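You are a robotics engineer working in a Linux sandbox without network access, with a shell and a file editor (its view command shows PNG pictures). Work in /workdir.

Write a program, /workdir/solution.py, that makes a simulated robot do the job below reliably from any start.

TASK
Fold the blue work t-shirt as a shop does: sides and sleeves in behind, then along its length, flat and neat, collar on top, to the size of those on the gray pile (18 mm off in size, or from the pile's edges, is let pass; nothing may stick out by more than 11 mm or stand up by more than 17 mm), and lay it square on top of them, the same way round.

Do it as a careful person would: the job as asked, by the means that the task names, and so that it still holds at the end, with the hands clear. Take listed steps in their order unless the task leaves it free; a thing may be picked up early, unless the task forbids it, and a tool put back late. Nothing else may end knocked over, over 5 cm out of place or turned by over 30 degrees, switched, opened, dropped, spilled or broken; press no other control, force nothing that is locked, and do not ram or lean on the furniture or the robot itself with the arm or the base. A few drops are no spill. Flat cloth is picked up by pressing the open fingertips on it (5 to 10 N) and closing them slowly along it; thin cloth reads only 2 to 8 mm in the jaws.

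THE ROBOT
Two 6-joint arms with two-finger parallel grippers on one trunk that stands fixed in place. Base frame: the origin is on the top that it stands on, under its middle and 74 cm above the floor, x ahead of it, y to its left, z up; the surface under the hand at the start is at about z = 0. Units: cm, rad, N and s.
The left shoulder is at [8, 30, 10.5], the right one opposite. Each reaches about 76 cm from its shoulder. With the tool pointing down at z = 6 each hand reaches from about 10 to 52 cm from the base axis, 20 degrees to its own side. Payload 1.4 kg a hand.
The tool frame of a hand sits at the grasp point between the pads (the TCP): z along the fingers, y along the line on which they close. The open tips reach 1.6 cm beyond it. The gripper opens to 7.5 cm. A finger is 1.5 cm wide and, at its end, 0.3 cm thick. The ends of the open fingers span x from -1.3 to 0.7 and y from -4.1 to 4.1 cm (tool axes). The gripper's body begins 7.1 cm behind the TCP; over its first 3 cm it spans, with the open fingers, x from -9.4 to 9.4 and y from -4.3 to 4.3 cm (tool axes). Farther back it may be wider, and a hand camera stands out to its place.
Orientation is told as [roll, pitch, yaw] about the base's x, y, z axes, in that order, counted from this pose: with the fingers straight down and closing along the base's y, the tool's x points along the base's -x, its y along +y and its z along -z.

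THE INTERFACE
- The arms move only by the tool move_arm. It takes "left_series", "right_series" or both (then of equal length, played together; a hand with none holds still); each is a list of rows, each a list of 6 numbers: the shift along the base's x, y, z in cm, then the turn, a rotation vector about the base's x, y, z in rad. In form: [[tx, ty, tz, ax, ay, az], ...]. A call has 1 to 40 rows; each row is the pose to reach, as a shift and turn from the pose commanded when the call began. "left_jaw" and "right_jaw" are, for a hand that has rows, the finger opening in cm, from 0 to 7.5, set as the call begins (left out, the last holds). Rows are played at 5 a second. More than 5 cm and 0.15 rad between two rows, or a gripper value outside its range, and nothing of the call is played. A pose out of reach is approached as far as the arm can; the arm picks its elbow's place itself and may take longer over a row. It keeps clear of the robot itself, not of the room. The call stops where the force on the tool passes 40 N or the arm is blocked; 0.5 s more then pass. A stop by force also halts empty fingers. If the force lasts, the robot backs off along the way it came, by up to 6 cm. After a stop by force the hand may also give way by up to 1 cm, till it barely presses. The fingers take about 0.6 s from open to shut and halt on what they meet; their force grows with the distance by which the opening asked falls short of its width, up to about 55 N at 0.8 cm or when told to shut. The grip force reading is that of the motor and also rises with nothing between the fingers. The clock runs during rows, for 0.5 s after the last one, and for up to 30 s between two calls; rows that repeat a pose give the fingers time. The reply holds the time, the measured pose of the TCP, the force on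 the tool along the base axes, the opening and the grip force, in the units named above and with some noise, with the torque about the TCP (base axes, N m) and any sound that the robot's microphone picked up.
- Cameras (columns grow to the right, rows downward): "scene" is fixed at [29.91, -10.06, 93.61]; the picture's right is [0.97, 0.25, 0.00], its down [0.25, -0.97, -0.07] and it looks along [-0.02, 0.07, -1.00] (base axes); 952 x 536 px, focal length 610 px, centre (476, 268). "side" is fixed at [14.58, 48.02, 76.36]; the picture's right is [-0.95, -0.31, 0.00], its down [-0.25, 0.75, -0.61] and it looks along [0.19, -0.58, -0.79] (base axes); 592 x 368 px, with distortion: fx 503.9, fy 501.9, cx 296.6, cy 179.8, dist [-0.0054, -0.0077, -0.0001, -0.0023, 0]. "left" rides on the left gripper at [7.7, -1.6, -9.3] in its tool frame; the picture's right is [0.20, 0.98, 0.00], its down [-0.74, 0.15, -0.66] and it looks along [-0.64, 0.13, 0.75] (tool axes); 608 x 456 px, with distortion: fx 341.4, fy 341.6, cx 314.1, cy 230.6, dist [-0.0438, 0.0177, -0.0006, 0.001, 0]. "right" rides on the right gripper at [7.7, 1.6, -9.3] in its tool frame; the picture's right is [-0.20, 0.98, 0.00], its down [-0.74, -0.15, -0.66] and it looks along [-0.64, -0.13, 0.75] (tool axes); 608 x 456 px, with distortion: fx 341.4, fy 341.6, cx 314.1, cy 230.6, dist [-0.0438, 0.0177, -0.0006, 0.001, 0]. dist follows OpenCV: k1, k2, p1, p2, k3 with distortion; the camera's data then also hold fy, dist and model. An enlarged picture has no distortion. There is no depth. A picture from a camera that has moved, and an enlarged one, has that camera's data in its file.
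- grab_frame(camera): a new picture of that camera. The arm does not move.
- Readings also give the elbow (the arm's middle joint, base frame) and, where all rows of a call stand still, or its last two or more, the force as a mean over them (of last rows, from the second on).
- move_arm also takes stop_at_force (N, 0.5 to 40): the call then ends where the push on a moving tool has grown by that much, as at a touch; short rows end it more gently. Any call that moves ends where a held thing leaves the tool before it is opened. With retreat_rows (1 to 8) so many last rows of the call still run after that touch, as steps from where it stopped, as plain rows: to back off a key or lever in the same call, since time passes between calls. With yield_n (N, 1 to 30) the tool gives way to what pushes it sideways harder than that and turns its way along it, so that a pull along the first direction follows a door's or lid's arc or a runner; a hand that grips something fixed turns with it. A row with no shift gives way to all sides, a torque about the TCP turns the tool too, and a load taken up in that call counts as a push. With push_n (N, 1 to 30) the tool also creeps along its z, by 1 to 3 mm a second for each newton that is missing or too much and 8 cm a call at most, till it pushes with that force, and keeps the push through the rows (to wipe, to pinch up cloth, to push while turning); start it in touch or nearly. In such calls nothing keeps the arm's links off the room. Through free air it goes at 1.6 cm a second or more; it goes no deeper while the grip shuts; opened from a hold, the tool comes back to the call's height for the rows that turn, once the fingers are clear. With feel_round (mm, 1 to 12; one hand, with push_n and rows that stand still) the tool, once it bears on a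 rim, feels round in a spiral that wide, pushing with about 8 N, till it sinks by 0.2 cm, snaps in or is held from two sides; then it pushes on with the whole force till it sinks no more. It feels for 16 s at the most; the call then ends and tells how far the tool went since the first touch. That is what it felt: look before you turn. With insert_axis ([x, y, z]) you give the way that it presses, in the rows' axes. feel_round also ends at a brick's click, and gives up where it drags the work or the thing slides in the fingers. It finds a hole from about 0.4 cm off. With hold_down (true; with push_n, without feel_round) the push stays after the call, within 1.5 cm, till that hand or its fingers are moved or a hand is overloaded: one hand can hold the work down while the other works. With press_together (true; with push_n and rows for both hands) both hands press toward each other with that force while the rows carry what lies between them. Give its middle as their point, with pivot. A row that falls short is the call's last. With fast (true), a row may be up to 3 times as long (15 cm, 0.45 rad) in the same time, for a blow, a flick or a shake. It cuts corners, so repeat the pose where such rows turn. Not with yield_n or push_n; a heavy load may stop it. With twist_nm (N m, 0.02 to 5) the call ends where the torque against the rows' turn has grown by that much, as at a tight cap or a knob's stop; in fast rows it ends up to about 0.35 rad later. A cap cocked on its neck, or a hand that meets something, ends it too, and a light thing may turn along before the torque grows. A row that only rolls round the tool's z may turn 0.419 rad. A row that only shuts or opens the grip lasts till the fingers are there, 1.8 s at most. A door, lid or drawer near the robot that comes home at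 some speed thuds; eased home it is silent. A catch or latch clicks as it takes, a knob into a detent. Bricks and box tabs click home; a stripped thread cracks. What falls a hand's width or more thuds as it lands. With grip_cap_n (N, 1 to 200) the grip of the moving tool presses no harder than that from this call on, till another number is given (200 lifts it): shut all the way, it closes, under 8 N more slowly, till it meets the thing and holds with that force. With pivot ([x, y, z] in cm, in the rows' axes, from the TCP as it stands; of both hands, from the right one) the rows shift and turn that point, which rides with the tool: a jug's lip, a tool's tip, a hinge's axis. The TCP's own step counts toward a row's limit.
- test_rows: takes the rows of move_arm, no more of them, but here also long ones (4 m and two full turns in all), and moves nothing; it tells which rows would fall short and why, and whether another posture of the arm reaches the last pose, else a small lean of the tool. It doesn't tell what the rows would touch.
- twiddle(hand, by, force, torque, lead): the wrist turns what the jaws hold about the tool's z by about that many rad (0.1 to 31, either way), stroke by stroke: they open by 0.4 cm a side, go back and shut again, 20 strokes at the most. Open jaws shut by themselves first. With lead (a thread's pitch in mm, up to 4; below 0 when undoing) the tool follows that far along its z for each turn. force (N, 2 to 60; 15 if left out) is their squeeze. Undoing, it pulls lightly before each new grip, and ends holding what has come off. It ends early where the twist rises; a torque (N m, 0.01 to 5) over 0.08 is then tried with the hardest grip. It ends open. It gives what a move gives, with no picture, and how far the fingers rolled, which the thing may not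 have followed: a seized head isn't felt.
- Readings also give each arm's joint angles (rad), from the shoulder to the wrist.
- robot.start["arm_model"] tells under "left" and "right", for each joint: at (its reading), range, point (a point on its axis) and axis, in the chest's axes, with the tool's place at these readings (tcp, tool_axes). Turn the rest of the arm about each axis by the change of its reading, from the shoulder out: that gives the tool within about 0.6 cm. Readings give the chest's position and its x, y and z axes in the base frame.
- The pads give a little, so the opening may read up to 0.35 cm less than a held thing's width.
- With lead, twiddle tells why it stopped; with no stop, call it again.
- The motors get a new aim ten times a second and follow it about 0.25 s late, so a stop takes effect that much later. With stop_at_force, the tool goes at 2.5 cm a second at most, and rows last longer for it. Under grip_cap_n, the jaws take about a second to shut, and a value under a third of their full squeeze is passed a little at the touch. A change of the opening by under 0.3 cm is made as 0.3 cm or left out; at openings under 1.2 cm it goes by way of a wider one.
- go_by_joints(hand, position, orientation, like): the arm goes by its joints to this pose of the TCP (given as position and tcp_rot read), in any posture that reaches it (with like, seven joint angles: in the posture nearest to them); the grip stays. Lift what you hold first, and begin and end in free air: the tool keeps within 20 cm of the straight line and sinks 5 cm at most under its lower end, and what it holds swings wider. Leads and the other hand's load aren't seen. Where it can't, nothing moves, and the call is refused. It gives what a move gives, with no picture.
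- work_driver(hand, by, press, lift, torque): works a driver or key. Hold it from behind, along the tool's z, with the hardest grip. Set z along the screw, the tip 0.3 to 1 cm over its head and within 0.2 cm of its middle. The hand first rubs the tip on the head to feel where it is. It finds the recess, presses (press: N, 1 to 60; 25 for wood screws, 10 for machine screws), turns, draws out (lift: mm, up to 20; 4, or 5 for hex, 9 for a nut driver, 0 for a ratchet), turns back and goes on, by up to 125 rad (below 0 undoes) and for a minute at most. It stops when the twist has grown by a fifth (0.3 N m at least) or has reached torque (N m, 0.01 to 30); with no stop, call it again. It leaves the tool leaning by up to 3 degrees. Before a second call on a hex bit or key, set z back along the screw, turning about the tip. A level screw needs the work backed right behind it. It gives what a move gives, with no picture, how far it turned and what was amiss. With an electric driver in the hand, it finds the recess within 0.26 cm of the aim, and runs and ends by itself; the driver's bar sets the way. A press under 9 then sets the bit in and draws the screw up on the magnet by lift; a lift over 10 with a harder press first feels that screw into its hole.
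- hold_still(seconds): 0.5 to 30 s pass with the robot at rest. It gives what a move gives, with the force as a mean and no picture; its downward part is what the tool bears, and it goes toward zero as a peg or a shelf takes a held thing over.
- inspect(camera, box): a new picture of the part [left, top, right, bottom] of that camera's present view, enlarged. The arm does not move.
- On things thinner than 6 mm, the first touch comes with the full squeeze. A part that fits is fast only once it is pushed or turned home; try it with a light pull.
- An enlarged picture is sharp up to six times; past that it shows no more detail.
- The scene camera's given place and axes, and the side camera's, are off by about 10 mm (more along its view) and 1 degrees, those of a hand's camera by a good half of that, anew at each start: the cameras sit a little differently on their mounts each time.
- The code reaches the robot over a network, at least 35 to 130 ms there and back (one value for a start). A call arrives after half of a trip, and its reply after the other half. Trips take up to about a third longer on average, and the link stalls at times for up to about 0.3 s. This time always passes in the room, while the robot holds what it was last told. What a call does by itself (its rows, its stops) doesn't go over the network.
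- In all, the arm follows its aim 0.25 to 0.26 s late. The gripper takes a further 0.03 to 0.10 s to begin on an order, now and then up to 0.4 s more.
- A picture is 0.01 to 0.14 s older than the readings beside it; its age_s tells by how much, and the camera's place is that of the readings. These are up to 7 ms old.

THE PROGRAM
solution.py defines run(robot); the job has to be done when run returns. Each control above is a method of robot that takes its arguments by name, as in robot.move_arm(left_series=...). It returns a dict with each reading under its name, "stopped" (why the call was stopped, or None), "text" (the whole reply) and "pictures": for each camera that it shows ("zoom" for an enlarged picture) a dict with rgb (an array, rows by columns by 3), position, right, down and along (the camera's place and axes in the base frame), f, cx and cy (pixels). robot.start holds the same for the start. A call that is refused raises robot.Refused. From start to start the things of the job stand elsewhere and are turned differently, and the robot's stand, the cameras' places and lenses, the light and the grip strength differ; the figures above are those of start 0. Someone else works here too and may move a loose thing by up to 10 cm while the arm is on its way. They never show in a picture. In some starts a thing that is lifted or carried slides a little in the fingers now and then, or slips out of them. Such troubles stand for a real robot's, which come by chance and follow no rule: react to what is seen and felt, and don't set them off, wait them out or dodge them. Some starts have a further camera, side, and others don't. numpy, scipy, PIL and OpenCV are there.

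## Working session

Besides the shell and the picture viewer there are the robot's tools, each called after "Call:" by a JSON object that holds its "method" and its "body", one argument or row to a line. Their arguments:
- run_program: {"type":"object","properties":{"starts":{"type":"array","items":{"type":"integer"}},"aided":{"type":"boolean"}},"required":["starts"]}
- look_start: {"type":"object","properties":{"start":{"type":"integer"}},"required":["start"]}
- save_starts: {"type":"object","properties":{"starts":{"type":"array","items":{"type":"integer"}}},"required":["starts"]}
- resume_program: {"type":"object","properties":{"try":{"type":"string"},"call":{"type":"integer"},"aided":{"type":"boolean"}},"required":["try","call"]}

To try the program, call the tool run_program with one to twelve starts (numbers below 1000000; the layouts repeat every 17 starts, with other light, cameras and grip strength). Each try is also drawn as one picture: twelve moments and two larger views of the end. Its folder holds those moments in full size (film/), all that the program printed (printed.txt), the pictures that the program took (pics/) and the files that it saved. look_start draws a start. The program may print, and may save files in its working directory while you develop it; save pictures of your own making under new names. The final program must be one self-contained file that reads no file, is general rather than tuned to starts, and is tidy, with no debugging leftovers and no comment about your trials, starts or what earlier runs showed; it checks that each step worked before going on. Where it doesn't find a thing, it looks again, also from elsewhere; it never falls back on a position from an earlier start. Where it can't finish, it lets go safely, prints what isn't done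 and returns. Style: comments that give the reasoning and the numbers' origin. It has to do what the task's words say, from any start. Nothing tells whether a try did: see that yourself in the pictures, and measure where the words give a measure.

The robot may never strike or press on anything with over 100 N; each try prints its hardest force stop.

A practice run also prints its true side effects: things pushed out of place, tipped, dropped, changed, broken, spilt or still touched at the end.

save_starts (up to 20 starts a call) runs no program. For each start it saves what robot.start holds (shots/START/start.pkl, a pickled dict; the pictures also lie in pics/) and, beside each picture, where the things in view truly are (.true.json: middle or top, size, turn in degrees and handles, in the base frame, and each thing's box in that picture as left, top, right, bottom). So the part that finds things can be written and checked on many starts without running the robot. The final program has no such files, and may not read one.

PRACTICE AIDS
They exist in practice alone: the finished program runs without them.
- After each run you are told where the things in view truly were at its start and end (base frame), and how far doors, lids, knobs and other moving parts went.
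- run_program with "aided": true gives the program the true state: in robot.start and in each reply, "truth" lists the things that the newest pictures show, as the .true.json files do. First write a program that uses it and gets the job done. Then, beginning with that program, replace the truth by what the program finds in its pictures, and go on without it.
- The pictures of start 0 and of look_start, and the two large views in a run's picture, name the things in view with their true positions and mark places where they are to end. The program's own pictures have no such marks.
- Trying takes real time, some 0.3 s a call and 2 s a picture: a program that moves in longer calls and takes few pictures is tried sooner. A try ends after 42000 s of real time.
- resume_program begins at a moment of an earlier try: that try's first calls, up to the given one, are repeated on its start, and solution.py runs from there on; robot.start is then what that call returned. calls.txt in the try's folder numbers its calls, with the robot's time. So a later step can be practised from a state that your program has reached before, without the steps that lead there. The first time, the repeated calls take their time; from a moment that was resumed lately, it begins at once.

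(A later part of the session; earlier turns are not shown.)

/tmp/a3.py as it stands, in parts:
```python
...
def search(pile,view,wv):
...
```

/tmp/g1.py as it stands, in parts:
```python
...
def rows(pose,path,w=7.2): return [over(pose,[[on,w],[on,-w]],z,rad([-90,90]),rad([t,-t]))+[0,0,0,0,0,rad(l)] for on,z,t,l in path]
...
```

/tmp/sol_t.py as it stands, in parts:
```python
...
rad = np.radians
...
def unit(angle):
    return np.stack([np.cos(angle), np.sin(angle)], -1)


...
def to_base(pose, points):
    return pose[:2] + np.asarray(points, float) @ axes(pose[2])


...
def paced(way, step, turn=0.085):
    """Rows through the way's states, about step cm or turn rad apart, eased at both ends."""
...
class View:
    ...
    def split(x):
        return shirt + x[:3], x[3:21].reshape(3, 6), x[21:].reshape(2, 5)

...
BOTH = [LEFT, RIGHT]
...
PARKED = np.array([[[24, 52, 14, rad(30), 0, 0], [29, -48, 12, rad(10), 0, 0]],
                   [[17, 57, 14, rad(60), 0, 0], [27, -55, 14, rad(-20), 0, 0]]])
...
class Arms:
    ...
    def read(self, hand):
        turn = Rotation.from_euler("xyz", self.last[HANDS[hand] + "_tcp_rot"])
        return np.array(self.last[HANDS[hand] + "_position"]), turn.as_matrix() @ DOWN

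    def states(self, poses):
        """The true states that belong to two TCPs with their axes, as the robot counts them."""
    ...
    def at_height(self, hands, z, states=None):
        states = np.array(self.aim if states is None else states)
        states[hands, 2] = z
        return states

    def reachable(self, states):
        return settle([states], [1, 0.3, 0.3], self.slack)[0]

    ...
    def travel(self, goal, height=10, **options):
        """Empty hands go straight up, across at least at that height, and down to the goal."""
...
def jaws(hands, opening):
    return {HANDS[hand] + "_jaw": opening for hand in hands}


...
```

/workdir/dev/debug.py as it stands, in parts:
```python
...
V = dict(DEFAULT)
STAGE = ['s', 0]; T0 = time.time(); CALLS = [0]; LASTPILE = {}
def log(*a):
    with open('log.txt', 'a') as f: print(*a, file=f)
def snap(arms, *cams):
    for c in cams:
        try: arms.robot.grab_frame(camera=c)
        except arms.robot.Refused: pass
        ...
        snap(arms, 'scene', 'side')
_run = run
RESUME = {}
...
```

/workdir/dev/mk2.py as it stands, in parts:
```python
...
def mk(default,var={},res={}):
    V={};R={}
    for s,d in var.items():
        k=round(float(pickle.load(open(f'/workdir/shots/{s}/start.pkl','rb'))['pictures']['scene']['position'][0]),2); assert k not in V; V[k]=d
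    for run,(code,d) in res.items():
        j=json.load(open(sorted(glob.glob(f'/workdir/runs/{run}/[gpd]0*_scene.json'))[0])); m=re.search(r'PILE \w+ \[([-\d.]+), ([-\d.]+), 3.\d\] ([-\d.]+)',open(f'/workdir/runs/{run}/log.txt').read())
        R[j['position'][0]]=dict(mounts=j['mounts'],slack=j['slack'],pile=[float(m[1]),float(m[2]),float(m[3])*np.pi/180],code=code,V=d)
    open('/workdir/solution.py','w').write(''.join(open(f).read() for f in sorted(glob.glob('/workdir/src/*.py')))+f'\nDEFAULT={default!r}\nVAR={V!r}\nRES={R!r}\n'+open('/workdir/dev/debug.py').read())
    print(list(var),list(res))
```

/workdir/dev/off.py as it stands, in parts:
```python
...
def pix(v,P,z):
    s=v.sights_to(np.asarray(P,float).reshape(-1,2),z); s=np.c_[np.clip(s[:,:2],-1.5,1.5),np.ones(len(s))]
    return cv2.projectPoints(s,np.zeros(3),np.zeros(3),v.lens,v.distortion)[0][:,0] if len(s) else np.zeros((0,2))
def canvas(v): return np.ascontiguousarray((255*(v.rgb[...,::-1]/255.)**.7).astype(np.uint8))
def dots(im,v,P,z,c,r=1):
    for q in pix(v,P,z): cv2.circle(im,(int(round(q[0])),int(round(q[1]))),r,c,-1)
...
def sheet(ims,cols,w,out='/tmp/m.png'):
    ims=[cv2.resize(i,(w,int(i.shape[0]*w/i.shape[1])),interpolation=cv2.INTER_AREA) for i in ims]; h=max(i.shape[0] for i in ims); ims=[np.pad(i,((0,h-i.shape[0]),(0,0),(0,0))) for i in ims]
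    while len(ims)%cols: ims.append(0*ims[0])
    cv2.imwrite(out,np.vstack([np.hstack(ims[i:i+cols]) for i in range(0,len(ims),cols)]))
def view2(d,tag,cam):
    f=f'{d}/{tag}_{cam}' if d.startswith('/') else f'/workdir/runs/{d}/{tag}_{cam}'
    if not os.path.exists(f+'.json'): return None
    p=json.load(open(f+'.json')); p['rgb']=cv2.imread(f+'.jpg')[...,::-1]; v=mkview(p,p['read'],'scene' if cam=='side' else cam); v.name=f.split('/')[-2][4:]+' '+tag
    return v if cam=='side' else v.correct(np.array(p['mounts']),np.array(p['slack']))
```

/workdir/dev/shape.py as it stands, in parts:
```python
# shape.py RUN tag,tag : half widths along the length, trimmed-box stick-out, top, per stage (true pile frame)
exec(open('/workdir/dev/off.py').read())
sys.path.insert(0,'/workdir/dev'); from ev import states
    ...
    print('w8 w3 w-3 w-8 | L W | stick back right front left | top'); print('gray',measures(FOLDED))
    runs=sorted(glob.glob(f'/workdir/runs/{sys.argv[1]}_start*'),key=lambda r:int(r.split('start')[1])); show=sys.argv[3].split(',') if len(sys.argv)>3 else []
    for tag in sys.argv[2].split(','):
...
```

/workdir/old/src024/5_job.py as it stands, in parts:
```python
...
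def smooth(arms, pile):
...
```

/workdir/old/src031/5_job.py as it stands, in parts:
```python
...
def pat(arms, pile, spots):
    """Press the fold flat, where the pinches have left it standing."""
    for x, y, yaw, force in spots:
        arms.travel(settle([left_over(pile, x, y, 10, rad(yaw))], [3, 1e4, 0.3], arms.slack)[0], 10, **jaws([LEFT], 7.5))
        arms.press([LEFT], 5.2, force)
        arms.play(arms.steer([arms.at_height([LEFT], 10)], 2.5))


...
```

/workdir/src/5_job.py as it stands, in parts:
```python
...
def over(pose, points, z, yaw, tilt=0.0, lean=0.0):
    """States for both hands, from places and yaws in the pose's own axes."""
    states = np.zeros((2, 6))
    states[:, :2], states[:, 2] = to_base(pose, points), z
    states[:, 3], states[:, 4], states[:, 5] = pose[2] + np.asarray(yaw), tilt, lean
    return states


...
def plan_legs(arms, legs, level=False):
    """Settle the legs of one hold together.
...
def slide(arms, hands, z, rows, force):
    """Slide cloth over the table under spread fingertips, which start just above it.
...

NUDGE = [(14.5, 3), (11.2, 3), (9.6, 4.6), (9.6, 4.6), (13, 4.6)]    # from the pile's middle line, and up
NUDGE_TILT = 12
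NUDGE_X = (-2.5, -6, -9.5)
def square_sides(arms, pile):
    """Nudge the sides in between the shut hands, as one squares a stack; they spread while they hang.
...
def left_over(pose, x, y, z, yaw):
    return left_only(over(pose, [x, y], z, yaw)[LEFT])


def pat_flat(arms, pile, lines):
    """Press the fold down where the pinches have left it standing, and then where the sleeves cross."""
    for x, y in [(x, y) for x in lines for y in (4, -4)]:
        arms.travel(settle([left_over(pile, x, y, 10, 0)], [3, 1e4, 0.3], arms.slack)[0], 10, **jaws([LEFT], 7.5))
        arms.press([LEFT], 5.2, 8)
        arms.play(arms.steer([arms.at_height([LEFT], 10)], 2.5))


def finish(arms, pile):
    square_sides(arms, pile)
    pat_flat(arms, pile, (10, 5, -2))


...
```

View /tmp/m.png

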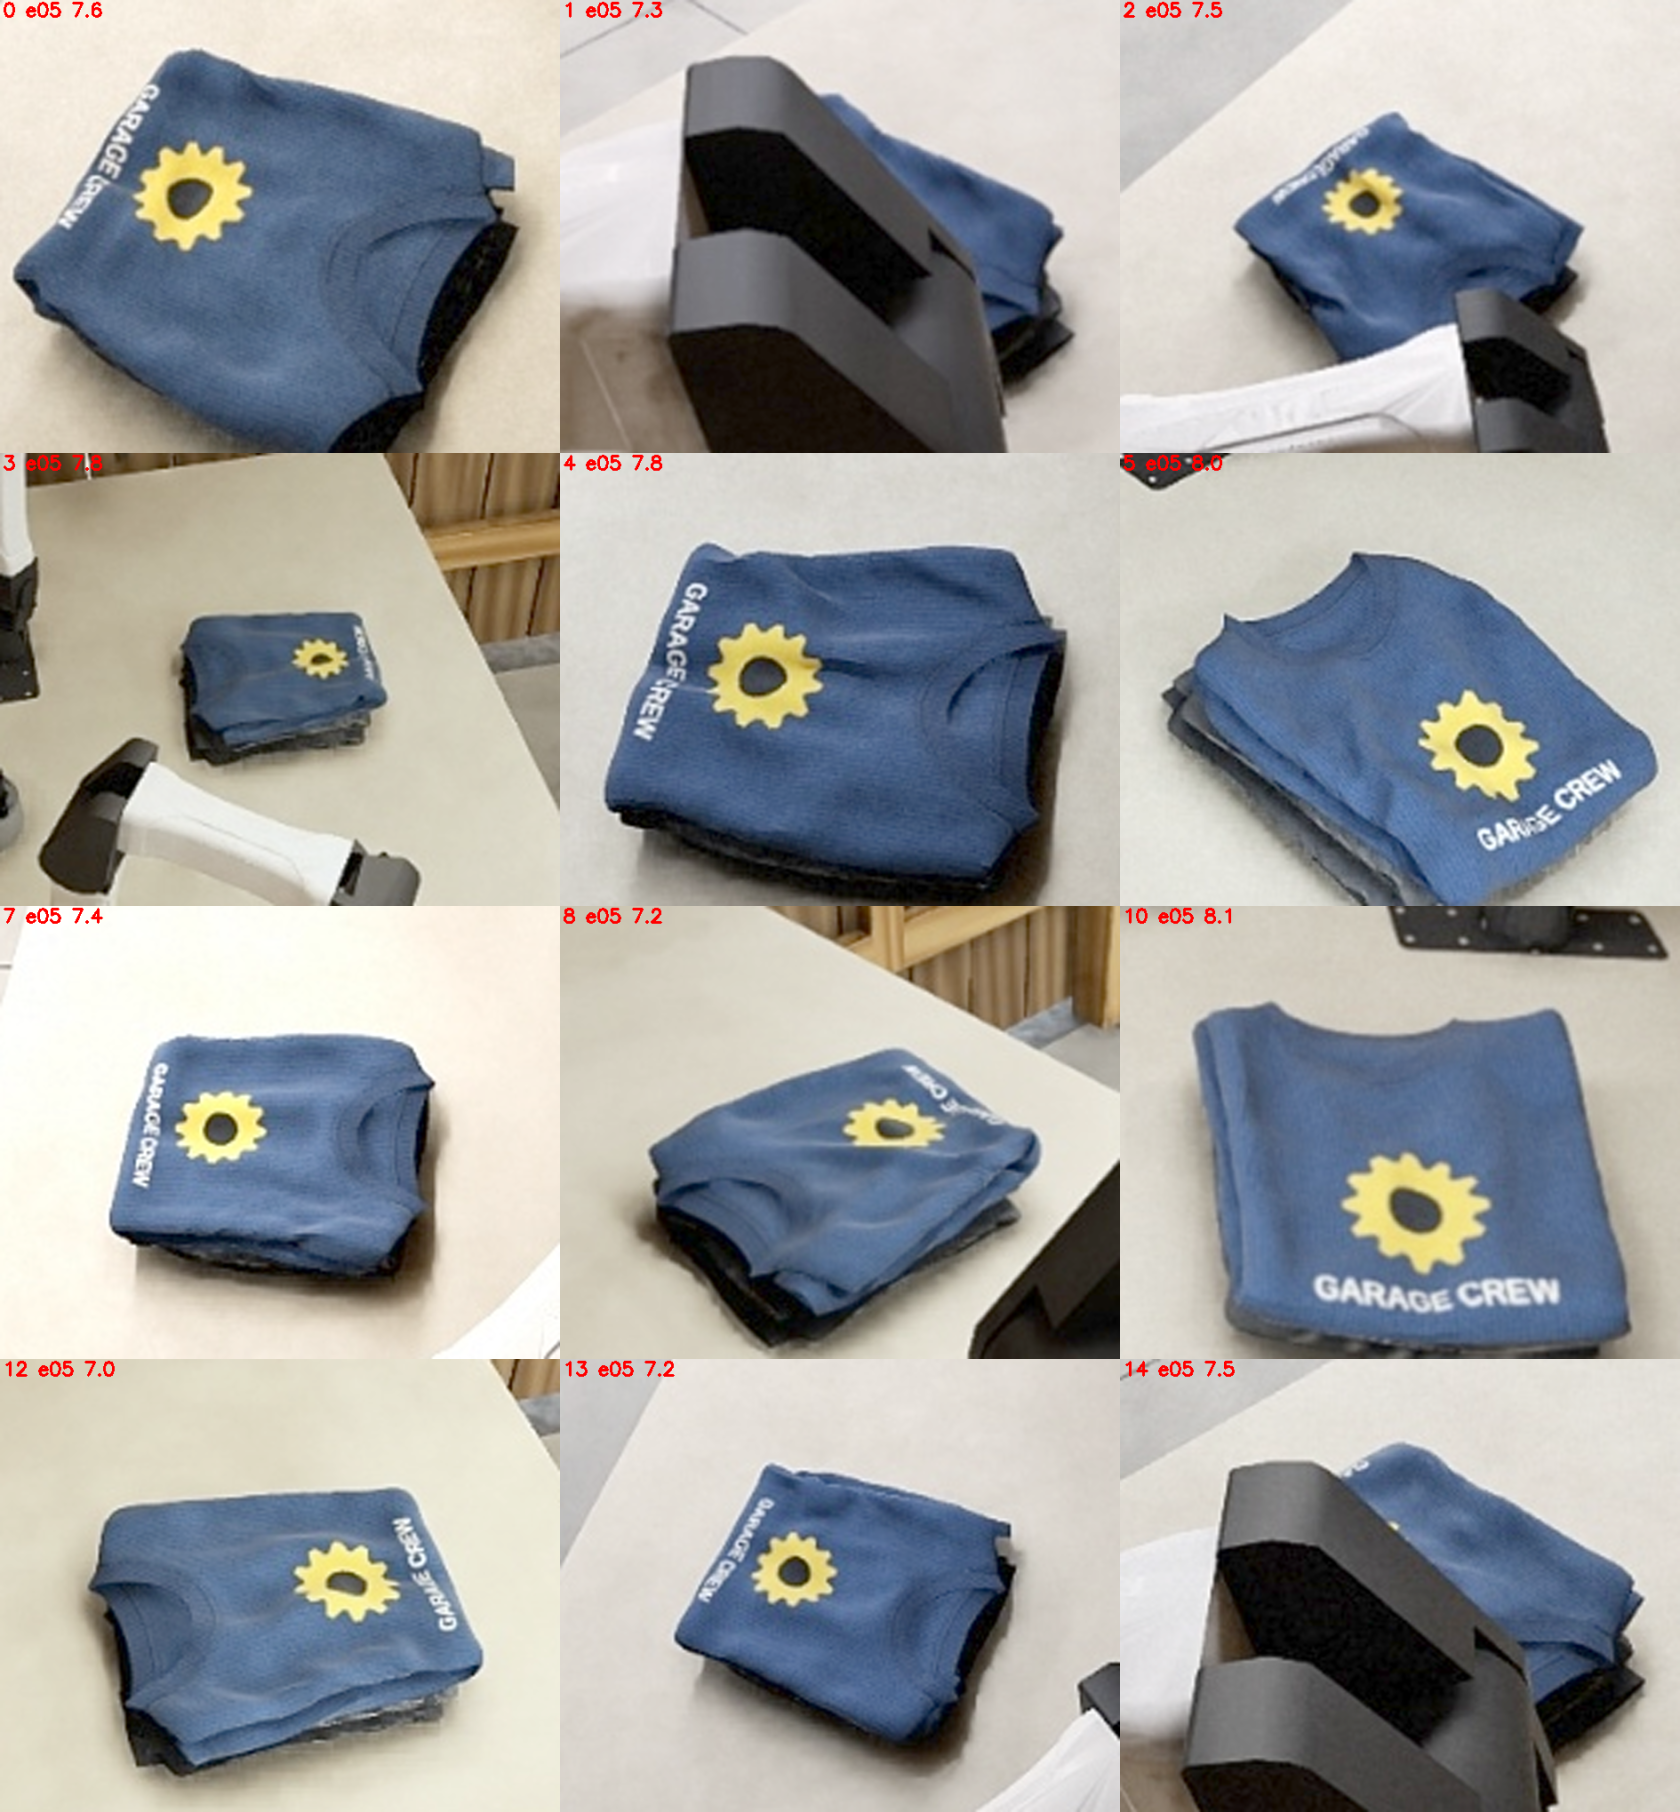

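```bash
cd /workdir; python3 - <<'EOF'
s=open('/workdir/src/5_job.py').read()
def rep(a,b):
    global s
    assert s.count(a)==1,a
    s=s.replace(a,b)
rep("NUDGE = [(14.5, 3), (11.2, 3), (9.6, 4.6), (9.6, 4.6), (13, 4.6)]","NUDGE = [(14, 4.5), (9.3, 4.5), (9.3, 4.5), (13, 4.5)]")
rep("NUDGE_TILT = 12","NUDGE_TILT = 4")
rep("def pat_flat(arms, pile, lines):","def pat_flat(arms, pile, spots):")
rep("    for x, y in [(x, y) for x in lines for y in (4, -4)]:\n","    for x, y, yaw in spots:\n")
rep("left_over(pile, x, y, 10, 0)]","left_over(pile, x, y, 10, rad(yaw))]")
rep("def finish(arms, pile):",'''def smooth(arms, pile, x, force):
    """Stroke the top outward with both hands."""
    way = [over(pile, [[x, half], [x, -half]], 5.2, rad([-90, 90]), 0, rad(lean)) for half, lean in ((4.5, 31), (10, 25))]
    (rows,) = plan_legs(arms, [paced(way, 0.8)], True)
    arms.travel(arms.at_height(BOTH, 10, rows[0]), 10, **jaws(BOTH, 6))
    slide(arms, BOTH, 5.2, rows, force)


def finish(arms, pile):''')
open('/workdir/src/5_job.py','w').write(s)
d=open('/workdir/dev/debug.py').read()
a=d.index("def finish("); b=d.index("_run = run")
d=d[:a]+'''def low_views(arms, pile):
    keep = list(STAGE); STAGE[:] = ['v', 10 * keep[1]]
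    for a in (90, 40):
        yaw = rad([-a, a]); arms.travel(arms.reachable(over(pile, -20 * unit(yaw), 2.5, yaw, 0, rad(35))), 11, **jaws(BOTH, 7.5)); snap(arms, 'left', 'right')
    arms.travel(arms.reachable(PARKED[0]), 11); STAGE[:] = keep
def finish(arms, pile):
    for step in V['finish']:
        if step == 'V': low_views(arms, pile); continue
        if step == 'S': square_sides(arms, pile)
        elif step and step[0] == 'M': smooth(arms, pile, *step[1:])
        else: pat_flat(arms, pile, step)
        arms.travel(arms.reachable(PARKED[0]), 11); snap(arms, 'scene')
'''+d[b:]
open('/workdir/dev/debug.py','w').write(d)
EOF
cat > /tmp/mk.py <<'EOF'
import sys; sys.path.insert(0,'/workdir/dev'); from mk2 import mk
import numpy as np
A=[(10,4,0),(10,-4,0)]; B=[(x,y,-90) for y in (8,-8) for x in (4,0)]; C=[(6,4,-90),(6,-4,-90),(-2,4,-90),(-2,-4,-90)]
D=dict(all='put_back=lambda *a: True')
VAR={}
for i,n in enumerate([0,1,2,3,4,5,7,8,10,12,13,14]):
    m=[('M',6.5,2),('M',6.5,5),[]][i%3]; w=i//3%2
    VAR[n]=dict(do='SIDE_GRIPS[:,1]=[9.3,9.0]' if w else '',finish=['V',m,'S','V',A,B,C,'V'],code='%d%d%d'%(i%3==0,i%3==1,w))
if __name__=='__main__':
    mk(D,VAR,{}); print({n:v['code'] for n,v in VAR.items()})
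EOF
python3 /tmp/mk.py; cp /tmp/mk.py dev/mk034.py; timeout 500 python3 dev/fake2.py 0 1 3; grep -A2 "low_views" /tmp/f0/log.txt | head -6;  grep -A2 "smooth" /tmp/f0/log.txt | head -16; grep -A1 "travel<pat" /tmp/f0/log.txt | grep left; ls /tmp/f0/[ev]*jpg | xargs -n1 basename | tr '\n' ' '
```

```text
[0, 1, 2, 3, 4, 5, 7, 8, 10, 12, 13, 14] []
{0: '100', 1: '010', 2: '000', 3: '101', 4: '011', 5: '001', 7: '100', 8: '010', 10: '000', 12: '101', 13: '011', 14: '001'}
Done: the folded shirt lies on the pile.
0 t 286 cpu 8.4 BESIDE [39.5  13.51 -3.  ] strip [ 38.94 -17.49   4.03] BESIDE [39.5  13.51 -3.  ] strip [ 38.94 -17.49   4.03] JUDGE [ 0.2  -1.36 -0.77 -1.12]
Done: the folded shirt lies on the pile.
1 t 287 cpu 8.5 BESIDE [39.5  13.48 -3.  ] strip [ 39.05 -17.52   3.94] BESIDE [39.5  13.48 -3.  ] strip [ 39.05 -17.52   3.94] JUDGE [ 0.04 -1.35 -0.87 -1.14]
Done: the folded shirt lies on the pile.
3 t 289 cpu 8.7 BESIDE [39.5  13.48 -3.  ] strip [ 39.07 -17.52   4.1 ] BESIDE [39.5  13.48 -3.  ] strip [ 39.07 -17.52   4.1 ] JUDGE [ 0.18 -1.39 -0.75 -1.03]
[83] v travel<low_views<finish n=24 t=144.1 real=5 
     left [40.54 32.81  2.5 ] [-93.  -0.  35.] err [-0. -0.  0.] F [0.2, 0.2, 0.2] w 7.5
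     right [38.29 -7.13  2.5 ] [87.  0. 35.] err [-0.  0. -0.] F [-0.6, 0.5, 0.4] w 7.5
[86] v travel<low_views<finish n=13 t=147.6 real=5 
     left [24.84 26.53  2.5 ] [-54.  -6.  42.] err [ 0. -0.  0.] F [0.2, 0.2, 0.2] w 7.5
     right [23.39  0.86  2.5 ] [37.  0. 35.] err [-0.  0. -0.] F [-0.6, 0.5, 0.4] w 7.5
[90] e travel<smooth<finish n=22 t=157.0 real=5 
     left [46.16 16.96 10.  ] [-93.   0.  33.] err [ 0. -0.  0.] F [0.2, 0.2, 0.2] w 6
     right [45.65  7.98 10.  ] [87. -0. 33.] err [-0.  0. -0.] F [-0.6, 0.5, 0.4] w 6
--
[93] e slide<smooth<finish n=8 t=161.4 real=5 
     left [46.47 22.46  3.76] [-93.   0.  26.] err [ 0. -0.  0.] F [0.2, 0.2, 0.2] w 6
     right [45.34  2.49  3.56] [87.  0. 26.] err [-0.  0. -0.] F [-0.6, 0.5, 0.4] w 6
[94] e slide<smooth<finish n=4 t=162.8 real=5 
     left [46.47 22.46  9.2 ] [-93.   0.  26.] err [-0. -0.  0.] F [0.2, 0.2, 0.2] w 6
     right [45.34  2.49  9.2 ] [87. -0. 26.] err [-0.  0. -0.] F [-0.6, 0.5, 0.4] w 6
     left [49.62 16.27 10.  ] [-3.  0. 11.] err [0. 0. 0.] F [0.2, 0.2, 0.2] w 7.5
     left [49.17  8.28 10.  ] [-3.  0. 15.] err [0. 0. 0.] F [0.2, 0.2, 0.2] w 7.5
     left [43.86 20.6  10.  ] [-93.   0.   0.] err [ 0. -0.  0.] F [0.2, 0.2, 0.2] w 7.5
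     left [39.86 20.82 10.  ] [-93.   0.   0.] err [ 0. -0.  0.] F [0.2, 0.2, 0.2] w 7.5
     left [42.96  4.63 10.  ] [-93.   0.  12.] err [ 0. -0.  0.] F [0.2, 0.2, 0.2] w 7.5
     left [38.96  4.85 10.  ] [-93.   0.   5.] err [ 0. -0.  0.] F [0.2, 0.2, 0.2] w 7.5
     left [45.63 16.49 10.  ] [-93.   0.   6.] err [ 0. -0.  0.] F [0.2, 0.2, 0.2] w 7.5
     left [45.18  8.51 10.  ] [-93.   0.  13.] err [ 0. -0.  0.] F [0.2, 0.2, 0.2] w 7.5
     left [37.64 16.94 10.  ] [-93.   0.   0.] err [ 0. -0.  0.] F [0.2, 0.2, 0.2] w 7.5
     left [37.19  8.96 10.  ] [-93.   0.   0.] err [ 0. -0.  0.] F [0.2, 0.2, 0.2] w 7.5
e01_scene.jpg e02_scene.jpg e03_scene.jpg e04_scene.jpg e05_scene.jpg e06_scene.jpg e07_scene.jpg v11_left.jpg v11_right.jpg v12_left.jpg v12_right.jpg v31_left.jpg v31_right.jpg v32_left.jpg v32_right.jpg v61_left.jpg v61_right.jpg v62_left.jpg v62_right.jpg 
```

Call:
{"method": "run_program", "body": {
  "starts": [0,1,2,3,4,5,7,8,10,12,13,14],
  "aided": true
}}

```text
start 0: the program ran to its end; ended at 304 s after 169 calls; force stops 0; side effects: tee pile was pushed out of place; tee pile was pushed out of place; picture: runs/034_start0/film.png
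truly, at the start (base frame, cm): blue work t-shirt middle [35.4, -9.2, 0.2], its own corners (two of the hem, then the upper outer ends) [[45.9, 20.8, 0.2], [10.8, 10.8, 0.3], [12.5, -28.9, 0.3], [65.3, -13.8, 0.3]], the middle of its top edge [41.6, -30.7, 0.2], 100% lying open; folded gray t-shirt middle [43.9, 37.5, 3.1], turned 80.0 degrees; folded gray t-shirt middle [43.0, 37.9, 1.0], turned 78.0 degrees; white wash tub middle [7.0, -56.0, 3.5], turned 90.0 degrees
truly, at the end (base frame, cm): blue work t-shirt middle [41.7, 13.5, 5.2], its own corners (two of the hem, then the upper outer ends) [[29.8, 7.6, 4.6], [30.4, 18.0, 4.5], [34.0, 10.0, 5.2], [37.4, 18.5, 5.2]], the middle of its top edge [29.6, 12.0, 4.3], 27% lying open; white wash tub middle [7.0, -56.0, 3.5], turned 90.0 degrees
Done: the folded shirt lies on the pile.

start 1: the program ran to its end; ended at 334 s after 181 calls; force stops 0; side effects: tee pile was pushed out of place; picture: runs/034_start1/film.png
truly, at the start (base frame, cm): blue work t-shirt middle [33.9, -8.8, 0.2], its own corners (two of the hem, then the upper outer ends) [[42.9, 21.7, 0.2], [8.3, 10.0, 0.3], [11.9, -29.5, 0.3], [63.9, -12.0, 0.3]], the middle of its top edge [41.0, -30.0, 0.2], 100% lying open; folded gray t-shirt middle [43.7, 41.5, 3.1], turned 109.0 degrees; folded gray t-shirt middle [42.8, 40.2, 1.0], turned 106.0 degrees; white wash tub middle [7.0, -56.0, 3.5], turned 90.0 degrees
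truly, at the end (base frame, cm): blue work t-shirt middle [41.2, 11.7, 5.2], its own corners (two of the hem, then the upper outer ends) [[29.1, 8.6, 4.7], [28.9, 21.6, 4.8], [35.4, 8.0, 5.6], [36.1, 14.8, 4.6]], the middle of its top edge [29.8, 14.2, 4.9], 27% lying open; white wash tub middle [7.0, -56.0, 3.5], turned 90.0 degrees
Done: the folded shirt lies on the pile.

start 2: the program ran to its end; ended at 286 s after 164 calls; force stops 0; side effects: tee pile was pushed out of place; picture: runs/034_start2/film.png
truly, at the start (base frame, cm): blue work t-shirt middle [38.2, -10.4, 0.2], its own corners (two of the hem, then the upper outer ends) [[52.4, 18.0, 0.2], [16.4, 12.6, 0.3], [13.0, -27.0, 0.3], [67.2, -18.9, 0.3]], the middle of its top edge [41.5, -32.5, 0.2], 100% lying open; folded gray t-shirt middle [48.3, 37.5, 3.1], turned 97.0 degrees; folded gray t-shirt middle [47.1, 36.5, 1.0], turned 94.0 degrees; white wash tub middle [7.0, -56.0, 3.5], turned 90.0 degrees
truly, at the end (base frame, cm): blue work t-shirt middle [41.7, 14.9, 5.2], its own corners (two of the hem, then the upper outer ends) [[28.8, 11.6, 4.9], [32.1, 22.6, 5.2], [35.0, 15.5, 4.9], [37.4, 18.2, 5.5]], the middle of its top edge [30.1, 16.5, 4.6], 27% lying open; white wash tub middle [7.0, -56.0, 3.5], turned 90.0 degrees
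Done: the folded shirt lies on the pile.

start 3: the program ran to its end; ended at 317 s after 169 calls; force stops 0; side effects: tee pile was pushed out of place; picture: runs/034_start3/film.png
truly, at the start (base frame, cm): blue work t-shirt middle [34.2, -31.6, 0.2], its own corners (two of the hem, then the upper outer ends) [[46.8, -2.5, 0.2], [11.1, -9.9, 0.3], [9.9, -49.6, 0.3], [63.6, -38.4, 0.3]], the middle of its top edge [38.7, -53.5, 0.2], 100% lying open; folded gray t-shirt middle [42.9, 24.5, 3.1], turned 76.0 degrees; folded gray t-shirt middle [42.0, 24.6, 1.0], turned 73.0 degrees
truly, at the end (base frame, cm): blue work t-shirt middle [41.0, 12.5, 5.2], its own corners (two of the hem, then the upper outer ends) [[30.0, 7.7, 5.1], [29.2, 20.1, 4.7], [36.4, 10.1, 6.1], [35.2, 14.4, 4.7]], the middle of its top edge [28.9, 13.8, 4.8], 28% lying open; white wash tub middle [7.0, -76.0, 3.5], turned 90.0 degrees
Done: the folded shirt lies on the pile.

start 4: the program ran to its end; ended at 317 s after 173 calls; force stops 0; side effects: tee pile was pushed out of place; picture: runs/034_start4/film.png
truly, at the start (base frame, cm): blue work t-shirt middle [36.7, -12.1, 0.2], its own corners (two of the hem, then the upper outer ends) [[48.0, 17.6, 0.2], [12.6, 8.6, 0.3], [13.3, -31.1, 0.3], [66.4, -17.6, 0.3]], the middle of its top edge [42.3, -33.8, 0.2], 100% lying open; folded gray t-shirt middle [45.8, 37.7, 3.1], turned 83.0 degrees; folded gray t-shirt middle [44.9, 38.1, 1.0], turned 80.0 degrees; white wash tub middle [7.0, -56.0, 3.5], turned 90.0 degrees
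truly, at the end (base frame, cm): blue work t-shirt middle [42.2, 14.4, 5.2], its own corners (two of the hem, then the upper outer ends) [[30.5, 9.6, 4.6], [30.4, 21.1, 5.0], [34.6, 13.0, 4.9], [38.1, 18.8, 5.0]], the middle of its top edge [30.3, 13.1, 4.3], 27% lying open; white wash tub middle [7.0, -56.0, 3.5], turned 90.0 degrees
Done: the folded shirt lies on the pile.

start 5: the program ran to its end; ended at 290 s after 164 calls; force stops 0; side effects: tee pile was pushed out of place; picture: runs/034_start5/film.png
truly, at the start (base frame, cm): blue work t-shirt middle [35.9, -9.4, 0.2], its own corners (two of the hem, then the upper outer ends) [[46.1, 20.7, 0.2], [11.1, 10.5, 0.3], [13.0, -29.2, 0.2], [65.7, -13.9, 0.3]], the middle of its top edge [42.1, -30.9, 0.2], 100% lying open; folded gray t-shirt middle [41.1, 38.7, 3.1], turned 102.0 degrees; folded gray t-shirt middle [40.0, 37.4, 1.0], turned 99.0 degrees; white wash tub middle [7.0, -56.0, 3.5], turned 90.0 degrees
truly, at the end (base frame, cm): blue work t-shirt middle [41.1, 13.2, 5.2], its own corners (two of the hem, then the upper outer ends) [[28.5, 7.9, 4.7], [29.2, 19.1, 5.0], [35.7, 8.9, 5.7], [36.3, 18.4, 5.2]], the middle of its top edge [29.0, 14.7, 4.7], 28% lying open; white wash tub middle [7.0, -56.0, 3.5], turned 90.0 degrees
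Done: the folded shirt lies on the pile.

start 7: the program ran to its end; ended at 320 s after 173 calls; force stops 0; side effects: tee pile was pushed out of place; picture: runs/034_start7/film.png
truly, at the start (base frame, cm): blue work t-shirt middle [38.9, -11.7, 0.2], its own corners (two of the hem, then the upper outer ends) [[53.2, 16.7, 0.2], [17.1, 11.3, 0.3], [13.6, -28.2, 0.3], [67.9, -20.2, 0.3]], the middle of its top edge [42.2, -33.9, 0.2], 100% lying open; folded gray t-shirt middle [44.1, 41.0, 3.1], turned 109.0 degrees; folded gray t-shirt middle [43.2, 39.7, 1.0], turned 106.0 degrees; white wash tub middle [7.0, -56.0, 3.5], turned 90.0 degrees
truly, at the end (base frame, cm): blue work t-shirt middle [41.3, 13.8, 5.2], its own corners (two of the hem, then the upper outer ends) [[29.3, 11.0, 4.4], [29.3, 20.4, 4.6], [33.2, 11.6, 5.3], [36.1, 19.4, 5.1]], the middle of its top edge [29.6, 14.1, 4.7], 26% lying open; white wash tub middle [7.0, -56.0, 3.5], turned 90.0 degrees
Done: the folded shirt lies on the pile.

start 8: the program ran to its end; ended at 327 s after 173 calls; force stops 0; side effects: tee pile was pushed out of place; picture: runs/034_start8/film.png
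truly, at the start (base frame, cm): blue work t-shirt middle [36.9, -7.3, 0.2], its own corners (two of the hem, then the upper outer ends) [[50.5, 21.4, 0.2], [14.5, 15.2, 0.3], [11.9, -24.4, 0.3], [66.0, -15.2, 0.3]], the middle of its top edge [40.6, -29.4, 0.2], 100% lying open; folded gray t-shirt middle [44.6, 41.4, 3.1], turned 118.0 degrees; folded gray t-shirt middle [44.0, 40.6, 1.0], turned 116.0 degrees; white wash tub middle [7.0, -56.0, 3.5], turned 90.0 degrees
truly, at the end (base frame, cm): blue work t-shirt middle [41.4, 14.9, 5.2], its own corners (two of the hem, then the upper outer ends) [[29.4, 10.8, 4.7], [30.7, 20.1, 4.7], [33.7, 13.7, 4.9], [36.4, 19.2, 5.1]], the middle of its top edge [29.4, 15.8, 4.3], 28% lying open; white wash tub middle [7.0, -56.0, 3.5], turned 90.0 degrees
Done: the folded shirt lies on the pile.

start 10: the program ran to its end; ended at 297 s after 168 calls; force stops 0; side effects: tee pile was pushed out of place; picture: runs/034_start10/film.png
truly, at the start (base frame, cm): blue work t-shirt middle [37.6, -11.6, 0.2], its own corners (two of the hem, then the upper outer ends) [[50.2, 17.5, 0.2], [14.5, 10.2, 0.3], [13.3, -29.5, 0.3], [67.0, -18.5, 0.3]], the middle of its top edge [42.1, -33.5, 0.2], 100% lying open; folded gray t-shirt middle [36.2, 38.5, 3.1], turned 68.0 degrees; folded gray t-shirt middle [35.1, 38.1, 1.0], turned 65.0 degrees
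truly, at the end (base frame, cm): blue work t-shirt middle [36.9, 14.3, 5.2], its own corners (two of the hem, then the upper outer ends) [[23.8, 6.7, 4.4], [25.5, 23.3, 5.0], [30.0, 11.6, 5.0], [32.4, 20.2, 5.4]], the middle of its top edge [25.3, 14.7, 4.6], 28% lying open; white wash tub middle [7.0, -61.0, 3.5], turned 90.0 degrees
Done: the folded shirt lies on the pile.

start 12: the program ran to its end; ended at 295 s after 169 calls; force stops 0; side effects: tee pile was pushed out of place; picture: runs/034_start12/film.png
truly, at the start (base frame, cm): blue work t-shirt middle [39.0, -6.6, 0.2], its own corners (two of the hem, then the upper outer ends) [[53.0, 21.9, 0.2], [17.0, 16.2, 0.3], [13.9, -23.4, 0.3], [68.1, -14.9, 0.3]], the middle of its top edge [42.5, -28.7, 0.2], 100% lying open; folded gray t-shirt middle [41.9, 39.7, 3.1], turned 105.0 degrees; folded gray t-shirt middle [40.8, 38.4, 1.0], turned 102.0 degrees; white wash tub middle [7.0, -56.0, 3.5], turned 90.0 degrees
truly, at the end (base frame, cm): blue work t-shirt middle [41.4, 14.4, 5.1], its own corners (two of the hem, then the upper outer ends) [[29.7, 10.2, 4.6], [31.1, 22.0, 4.7], [34.6, 13.4, 4.9], [36.5, 18.6, 5.1]], the middle of its top edge [29.4, 16.3, 4.3], 28% lying open; white wash tub middle [7.0, -56.0, 3.5], turned 90.0 degrees
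Done: the folded shirt lies on the pile.

start 13: the program ran to its end; ended at 329 s after 173 calls; force stops 0; side effects: tee pile was pushed out of place; tee pile was pushed out of place; picture: runs/034_start13/film.png
truly, at the start (base frame, cm): blue work t-shirt middle [38.6, -6.2, 0.2], its own corners (two of the hem, then the upper outer ends) [[53.8, 21.6, 0.2], [17.6, 17.6, 0.3], [12.7, -21.9, 0.3], [67.3, -15.7, 0.3]], the middle of its top edge [41.1, -28.5, 0.2], 100% lying open; folded gray t-shirt middle [45.8, 36.9, 3.1], turned 83.0 degrees; folded gray t-shirt middle [44.9, 37.2, 1.0], turned 80.0 degrees; white wash tub middle [7.0, -56.0, 3.5], turned 90.0 degrees
truly, at the end (base frame, cm): blue work t-shirt middle [40.6, 14.3, 4.9], its own corners (two of the hem, then the upper outer ends) [[27.3, 10.8, 4.7], [30.3, 22.8, 3.8], [33.5, 13.1, 5.1], [37.5, 20.1, 5.4]], the middle of its top edge [28.9, 15.7, 4.8], 28% lying open; white wash tub middle [7.0, -56.0, 3.5], turned 90.0 degrees
Not done: folding the shirt along its length, square onto the pile (an edge of the shirt is 3.3 cm off the pile's).

start 14: the program ran to its end; ended at 294 s after 164 calls; force stops 0; side effects: tee pile was pushed out of place; picture: runs/034_start14/film.png
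truly, at the start (base frame, cm): blue work t-shirt middle [34.1, -9.9, 0.2], its own corners (two of the hem, then the upper outer ends) [[43.1, 20.6, 0.2], [8.5, 8.9, 0.3], [12.1, -30.6, 0.3], [64.1, -13.1, 0.3]], the middle of its top edge [41.2, -31.1, 0.2], 100% lying open; folded gray t-shirt middle [46.9, 41.0, 3.1], turned 76.0 degrees; folded gray t-shirt middle [46.0, 41.2, 1.0], turned 74.0 degrees; white wash tub middle [7.0, -56.0, 3.5], turned 90.0 degrees
truly, at the end (base frame, cm): blue work t-shirt middle [41.1, 13.8, 5.2], its own corners (two of the hem, then the upper outer ends) [[28.1, 7.6, 5.0], [30.1, 21.4, 4.7], [35.9, 8.5, 6.1], [37.3, 17.8, 4.7]], the middle of its top edge [29.0, 13.4, 4.5], 28% lying open; white wash tub middle [7.0, -56.0, 3.5], turned 90.0 degrees
Done: the folded shirt lies on the pile.
```

```bash
cd /workdir; cat > dev/tops.py <<'EOF'
import sys,glob,re; sys.path.insert(0,'/workdir/dev'); from ev import *
R=[]
for run in sorted(glob.glob(f'/workdir/runs/{sys.argv[1]}_start*'),key=lambda r:int(r.split('start')[1])):
    S=states(run); t=open(run+'/log.txt').read(); E=[k for k in S if k[0]=='e']; c=re.search(r"'code': '(\w*)'",t)
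    R.append([S[k][0]['top_z'] for k in E]); a,b=S[E[0]],S[E[-1]]
    print('%3s'%run.split('start')[1],R[-1],c[1] if c else '','pile moved',(b[1]-a[1])*[1,1,57],(b[2]-a[2])*[1,1,57],'lays',t.count('\nOFF'),t.count('!!') or '')
if len(set(map(len,R)))==1: print(np.round(np.mean(R,0),2).tolist())
EOF
python3 dev/tops.py 034; timeout 400 python3 dev/shape.py 034 e01,e02,e03,e04,e05,e06 e06 | cut -c1-110; grep PILE runs/034_start13/log.txt | tail -8
python3 - <<'EOF'
exec(open('/workdir/dev/off.py').read())
sys.path.insert(0,'/workdir/dev'); from ev import states
ims=[]
for n in [2,5,10,14,3]:
  for tag,e in (('v11','e01'),('v61','e06')):
   for cam in ('left','right'):
    run=f'034_start{n}'; v=view2(run,tag,cam); t,up,lo=states('/workdir/runs/'+run)[e]; im=canvas(v)
    s=1 if cam=='left' else -1
    for z,c in ((7.5,(0,0,255)),(6.5,(0,255,0))):
        P=to_base(up,np.c_[np.linspace(-12,12,25),np.zeros(25)]); dots(im,v,P,z,c,1)
    c=pix(v,[up[:2]],6)[0].astype(int); im=np.pad(im,((200,200),(200,200),(0,0)))[c[1]+200-70:c[1]+200+90,c[0]+200-230:c[0]+200+230].copy(); cv2.putText(im,f'{n} {e} {cam} {t["top_z"]} camz {v.place[2]:.1f}',(3,14),0,.5,(0,0,255),1); ims.append(im)
sheet(ims,4,460)
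EOF
```

```text
  0 [8.7, 7.5, 7.5, 7.4, 7.1, 7.1, 7.1] 100 pile moved [ 0.0  0.0  1.0] [ 0.0  0.0  0.0] lays 1 2
  1 [8.9, 7.4, 7.9, 7.9, 7.6, 7.6, 7.6] 010 pile moved [ 0.0 -0.5 -3.0] [ 0.0 -0.3 -2.0] lays 2 
  2 [8.2, 8.2, 8.2, 7.7, 7.6, 7.2, 7.2] 000 pile moved [ 0.0  0.0  0.0] [ 0.0  0.0  0.0] lays 1 
  3 [9.0, 8.1, 8.2, 8.1, 7.3, 7.4, 7.4] 101 pile moved [ 0.0  0.0  0.0] [ 0.0  0.0  0.0] lays 1 
  4 [8.1, 7.6, 7.9, 7.9, 7.2, 7.2, 7.2] 011 pile moved [ 0.0  0.0  0.0] [-0.1 -0.1  1.0] lays 2 2
  5 [8.2, 8.2, 8.2, 7.5, 7.1, 7.1, 7.1] 001 pile moved [ 0.0  0.0  0.0] [ 0.0  0.0  0.0] lays 1 
  7 [8.1, 7.9, 7.9, 7.8, 7.1, 7.1, 7.1] 100 pile moved [ 0.0  0.0  0.0] [ 0.0  0.0  0.0] lays 2 2
  8 [7.6, 7.4, 7.7, 7.6, 7.0, 7.0, 7.0] 010 pile moved [ 0.0  0.0  0.0] [ 0.0  0.0  0.0] lays 2 2
 10 [7.9, 7.9, 7.9, 7.9, 7.2, 7.2, 7.2] 000 pile moved [ 0.0  0.1  0.0] [ 0.0  0.0  0.0] lays 2 
 12 [8.4, 7.5, 7.8, 7.7, 7.0, 7.0, 7.0] 101 pile moved [ 0.0  0.0  0.0] [ 0.0  0.0  0.0] lays 1 2
 13 [7.3, 7.2, 7.8, 7.6, 7.4, 7.4, 7.3] 011 pile moved [-1.4 -3.4 -6.0] [-0.7 -2.6 -6.0] lays 2 2
 14 [7.9, 7.9, 7.8, 7.4, 7.0, 7.0, 7.0] 001 pile moved [ 0.0  0.0  0.0] [ 0.0  0.0  0.0] lays 1 
[8.19, 7.73, 7.9, 7.71, 7.22, 7.19, 7.18]
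w8 w3 w-3 w-8 | L W | stick back right front left | top
gray [ 19.1  20.1  20.6  20.9  23.6  20.9   1.0   1.0   0.8   0.6]
e01 [ 18.6  19.8  21.3  22.5  24.8  22.6   1.4   1.3   1.0   1.3   8.2] sd [ 0.5  0.8  0.8  0.5]
e02 [ 18.9  20.0  21.5  22.5  24.7  22.8   1.4   1.3   1.0   1.4   7.7] sd [ 0.7  0.8  0.8  0.3]
e03 [ 18.9  20.0  20.8  21.0  24.7  21.5   1.4   0.9   1.0   1.1   7.9] sd [ 0.7  0.7  1.0  0.2]
e04 [ 18.9  19.9  20.7  21.1  24.8  21.4   1.4   0.9   0.9   1.1   7.7] sd [ 0.7  0.7  0.6  0.2]
e05 [ 19.0  20.0  21.3  22.0  24.8  22.2   1.4   1.1   1.0   1.3   7.2] sd [ 0.7  0.8  0.8  0.2]
   0 [ 18.5  19.0  20.2  20.7  25.2  20.7   1.4   0.9   0.9   1.1   7.1] 100
   1 [ 18.8  20.4  22.1  23.0  24.5  23.0   1.2   1.5   1.2   1.1   7.6] 010
   2 [ 18.8  20.1  21.4  22.4  25.1  22.5   1.8   1.1   1.1   1.2   7.2] 000
   3 [ 19.8  20.7  21.9  21.2  24.3  22.1   1.2   1.3   1.3   0.6   7.4] 101
   4 [ 19.2  20.0  20.8  21.4  25.6  21.6   1.9   1.2   1.1   0.8   7.2] 011
   5 [ 19.2  20.1  21.6  21.8  25.1  21.8   1.6   0.9   0.9   1.2   7.1] 001
   7 [ 17.5  18.9  21.1  22.1  24.6  22.1   1.2   1.1   1.0   1.6   7.1] 100
   8 [ 19.4  20.0  20.9  21.9  25.1  22.0   1.4   1.3   0.8   1.1   7.0] 010
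  10 [ 18.6  20.6  22.3  23.6  24.8  23.8   1.2   1.2   1.0   1.8   7.2] 000
  12 [ 19.9  21.0  21.9  22.1  25.2  22.4   1.5   0.7   0.8   1.3   7.0] 101
  13 [ 18.8  19.6  20.5  20.9  25.0  21.7   1.5   0.9   0.8   1.5   7.4] 011
  14 [ 19.0  19.9  21.4  22.4  24.9  22.4   1.3   1.0   0.7   1.4   7.0] 001
e06 [ 19.0  20.0  21.3  22.0  25.0  22.2   1.4   1.1   1.0   1.2   7.2] sd [ 0.6  0.8  0.7  0.2]
  f0 [ 0.1 -0.3 -0.4 -1.0 -0.1 -0.8 -0.1 -0.1  0.1 -0.2  0.0]
  f1 [ 0.1 -0.2 -0.6 -0.7  0.1 -0.6  0.1  0.1  0.1 -0.3  0.2]
  f2 [ 0.7  0.4 -0.0 -0.6  0.1 -0.4  0.1 -0.2 -0.1 -0.2 -0.0]
  PILE e02 [40.7, 17.1, 1.0] -7.0
  PILE e03 [39.3, 15.5, 1.0] -9.0
  PILE v31 [39.1, 9.5, 3.1] -4.0
  PILE v32 [39.2, 9.4, 4.5] -4.0
  PILE v32 [39.6, 15.8, 1.0] -9.0
  PILE v32 [39.2, 9.4, 4.4] -4.0
  PILE v61 [39.3, 9.8, 3.2] -4.0
  PILE v62 [39.3, 9.6, 4.0] -4.0
```

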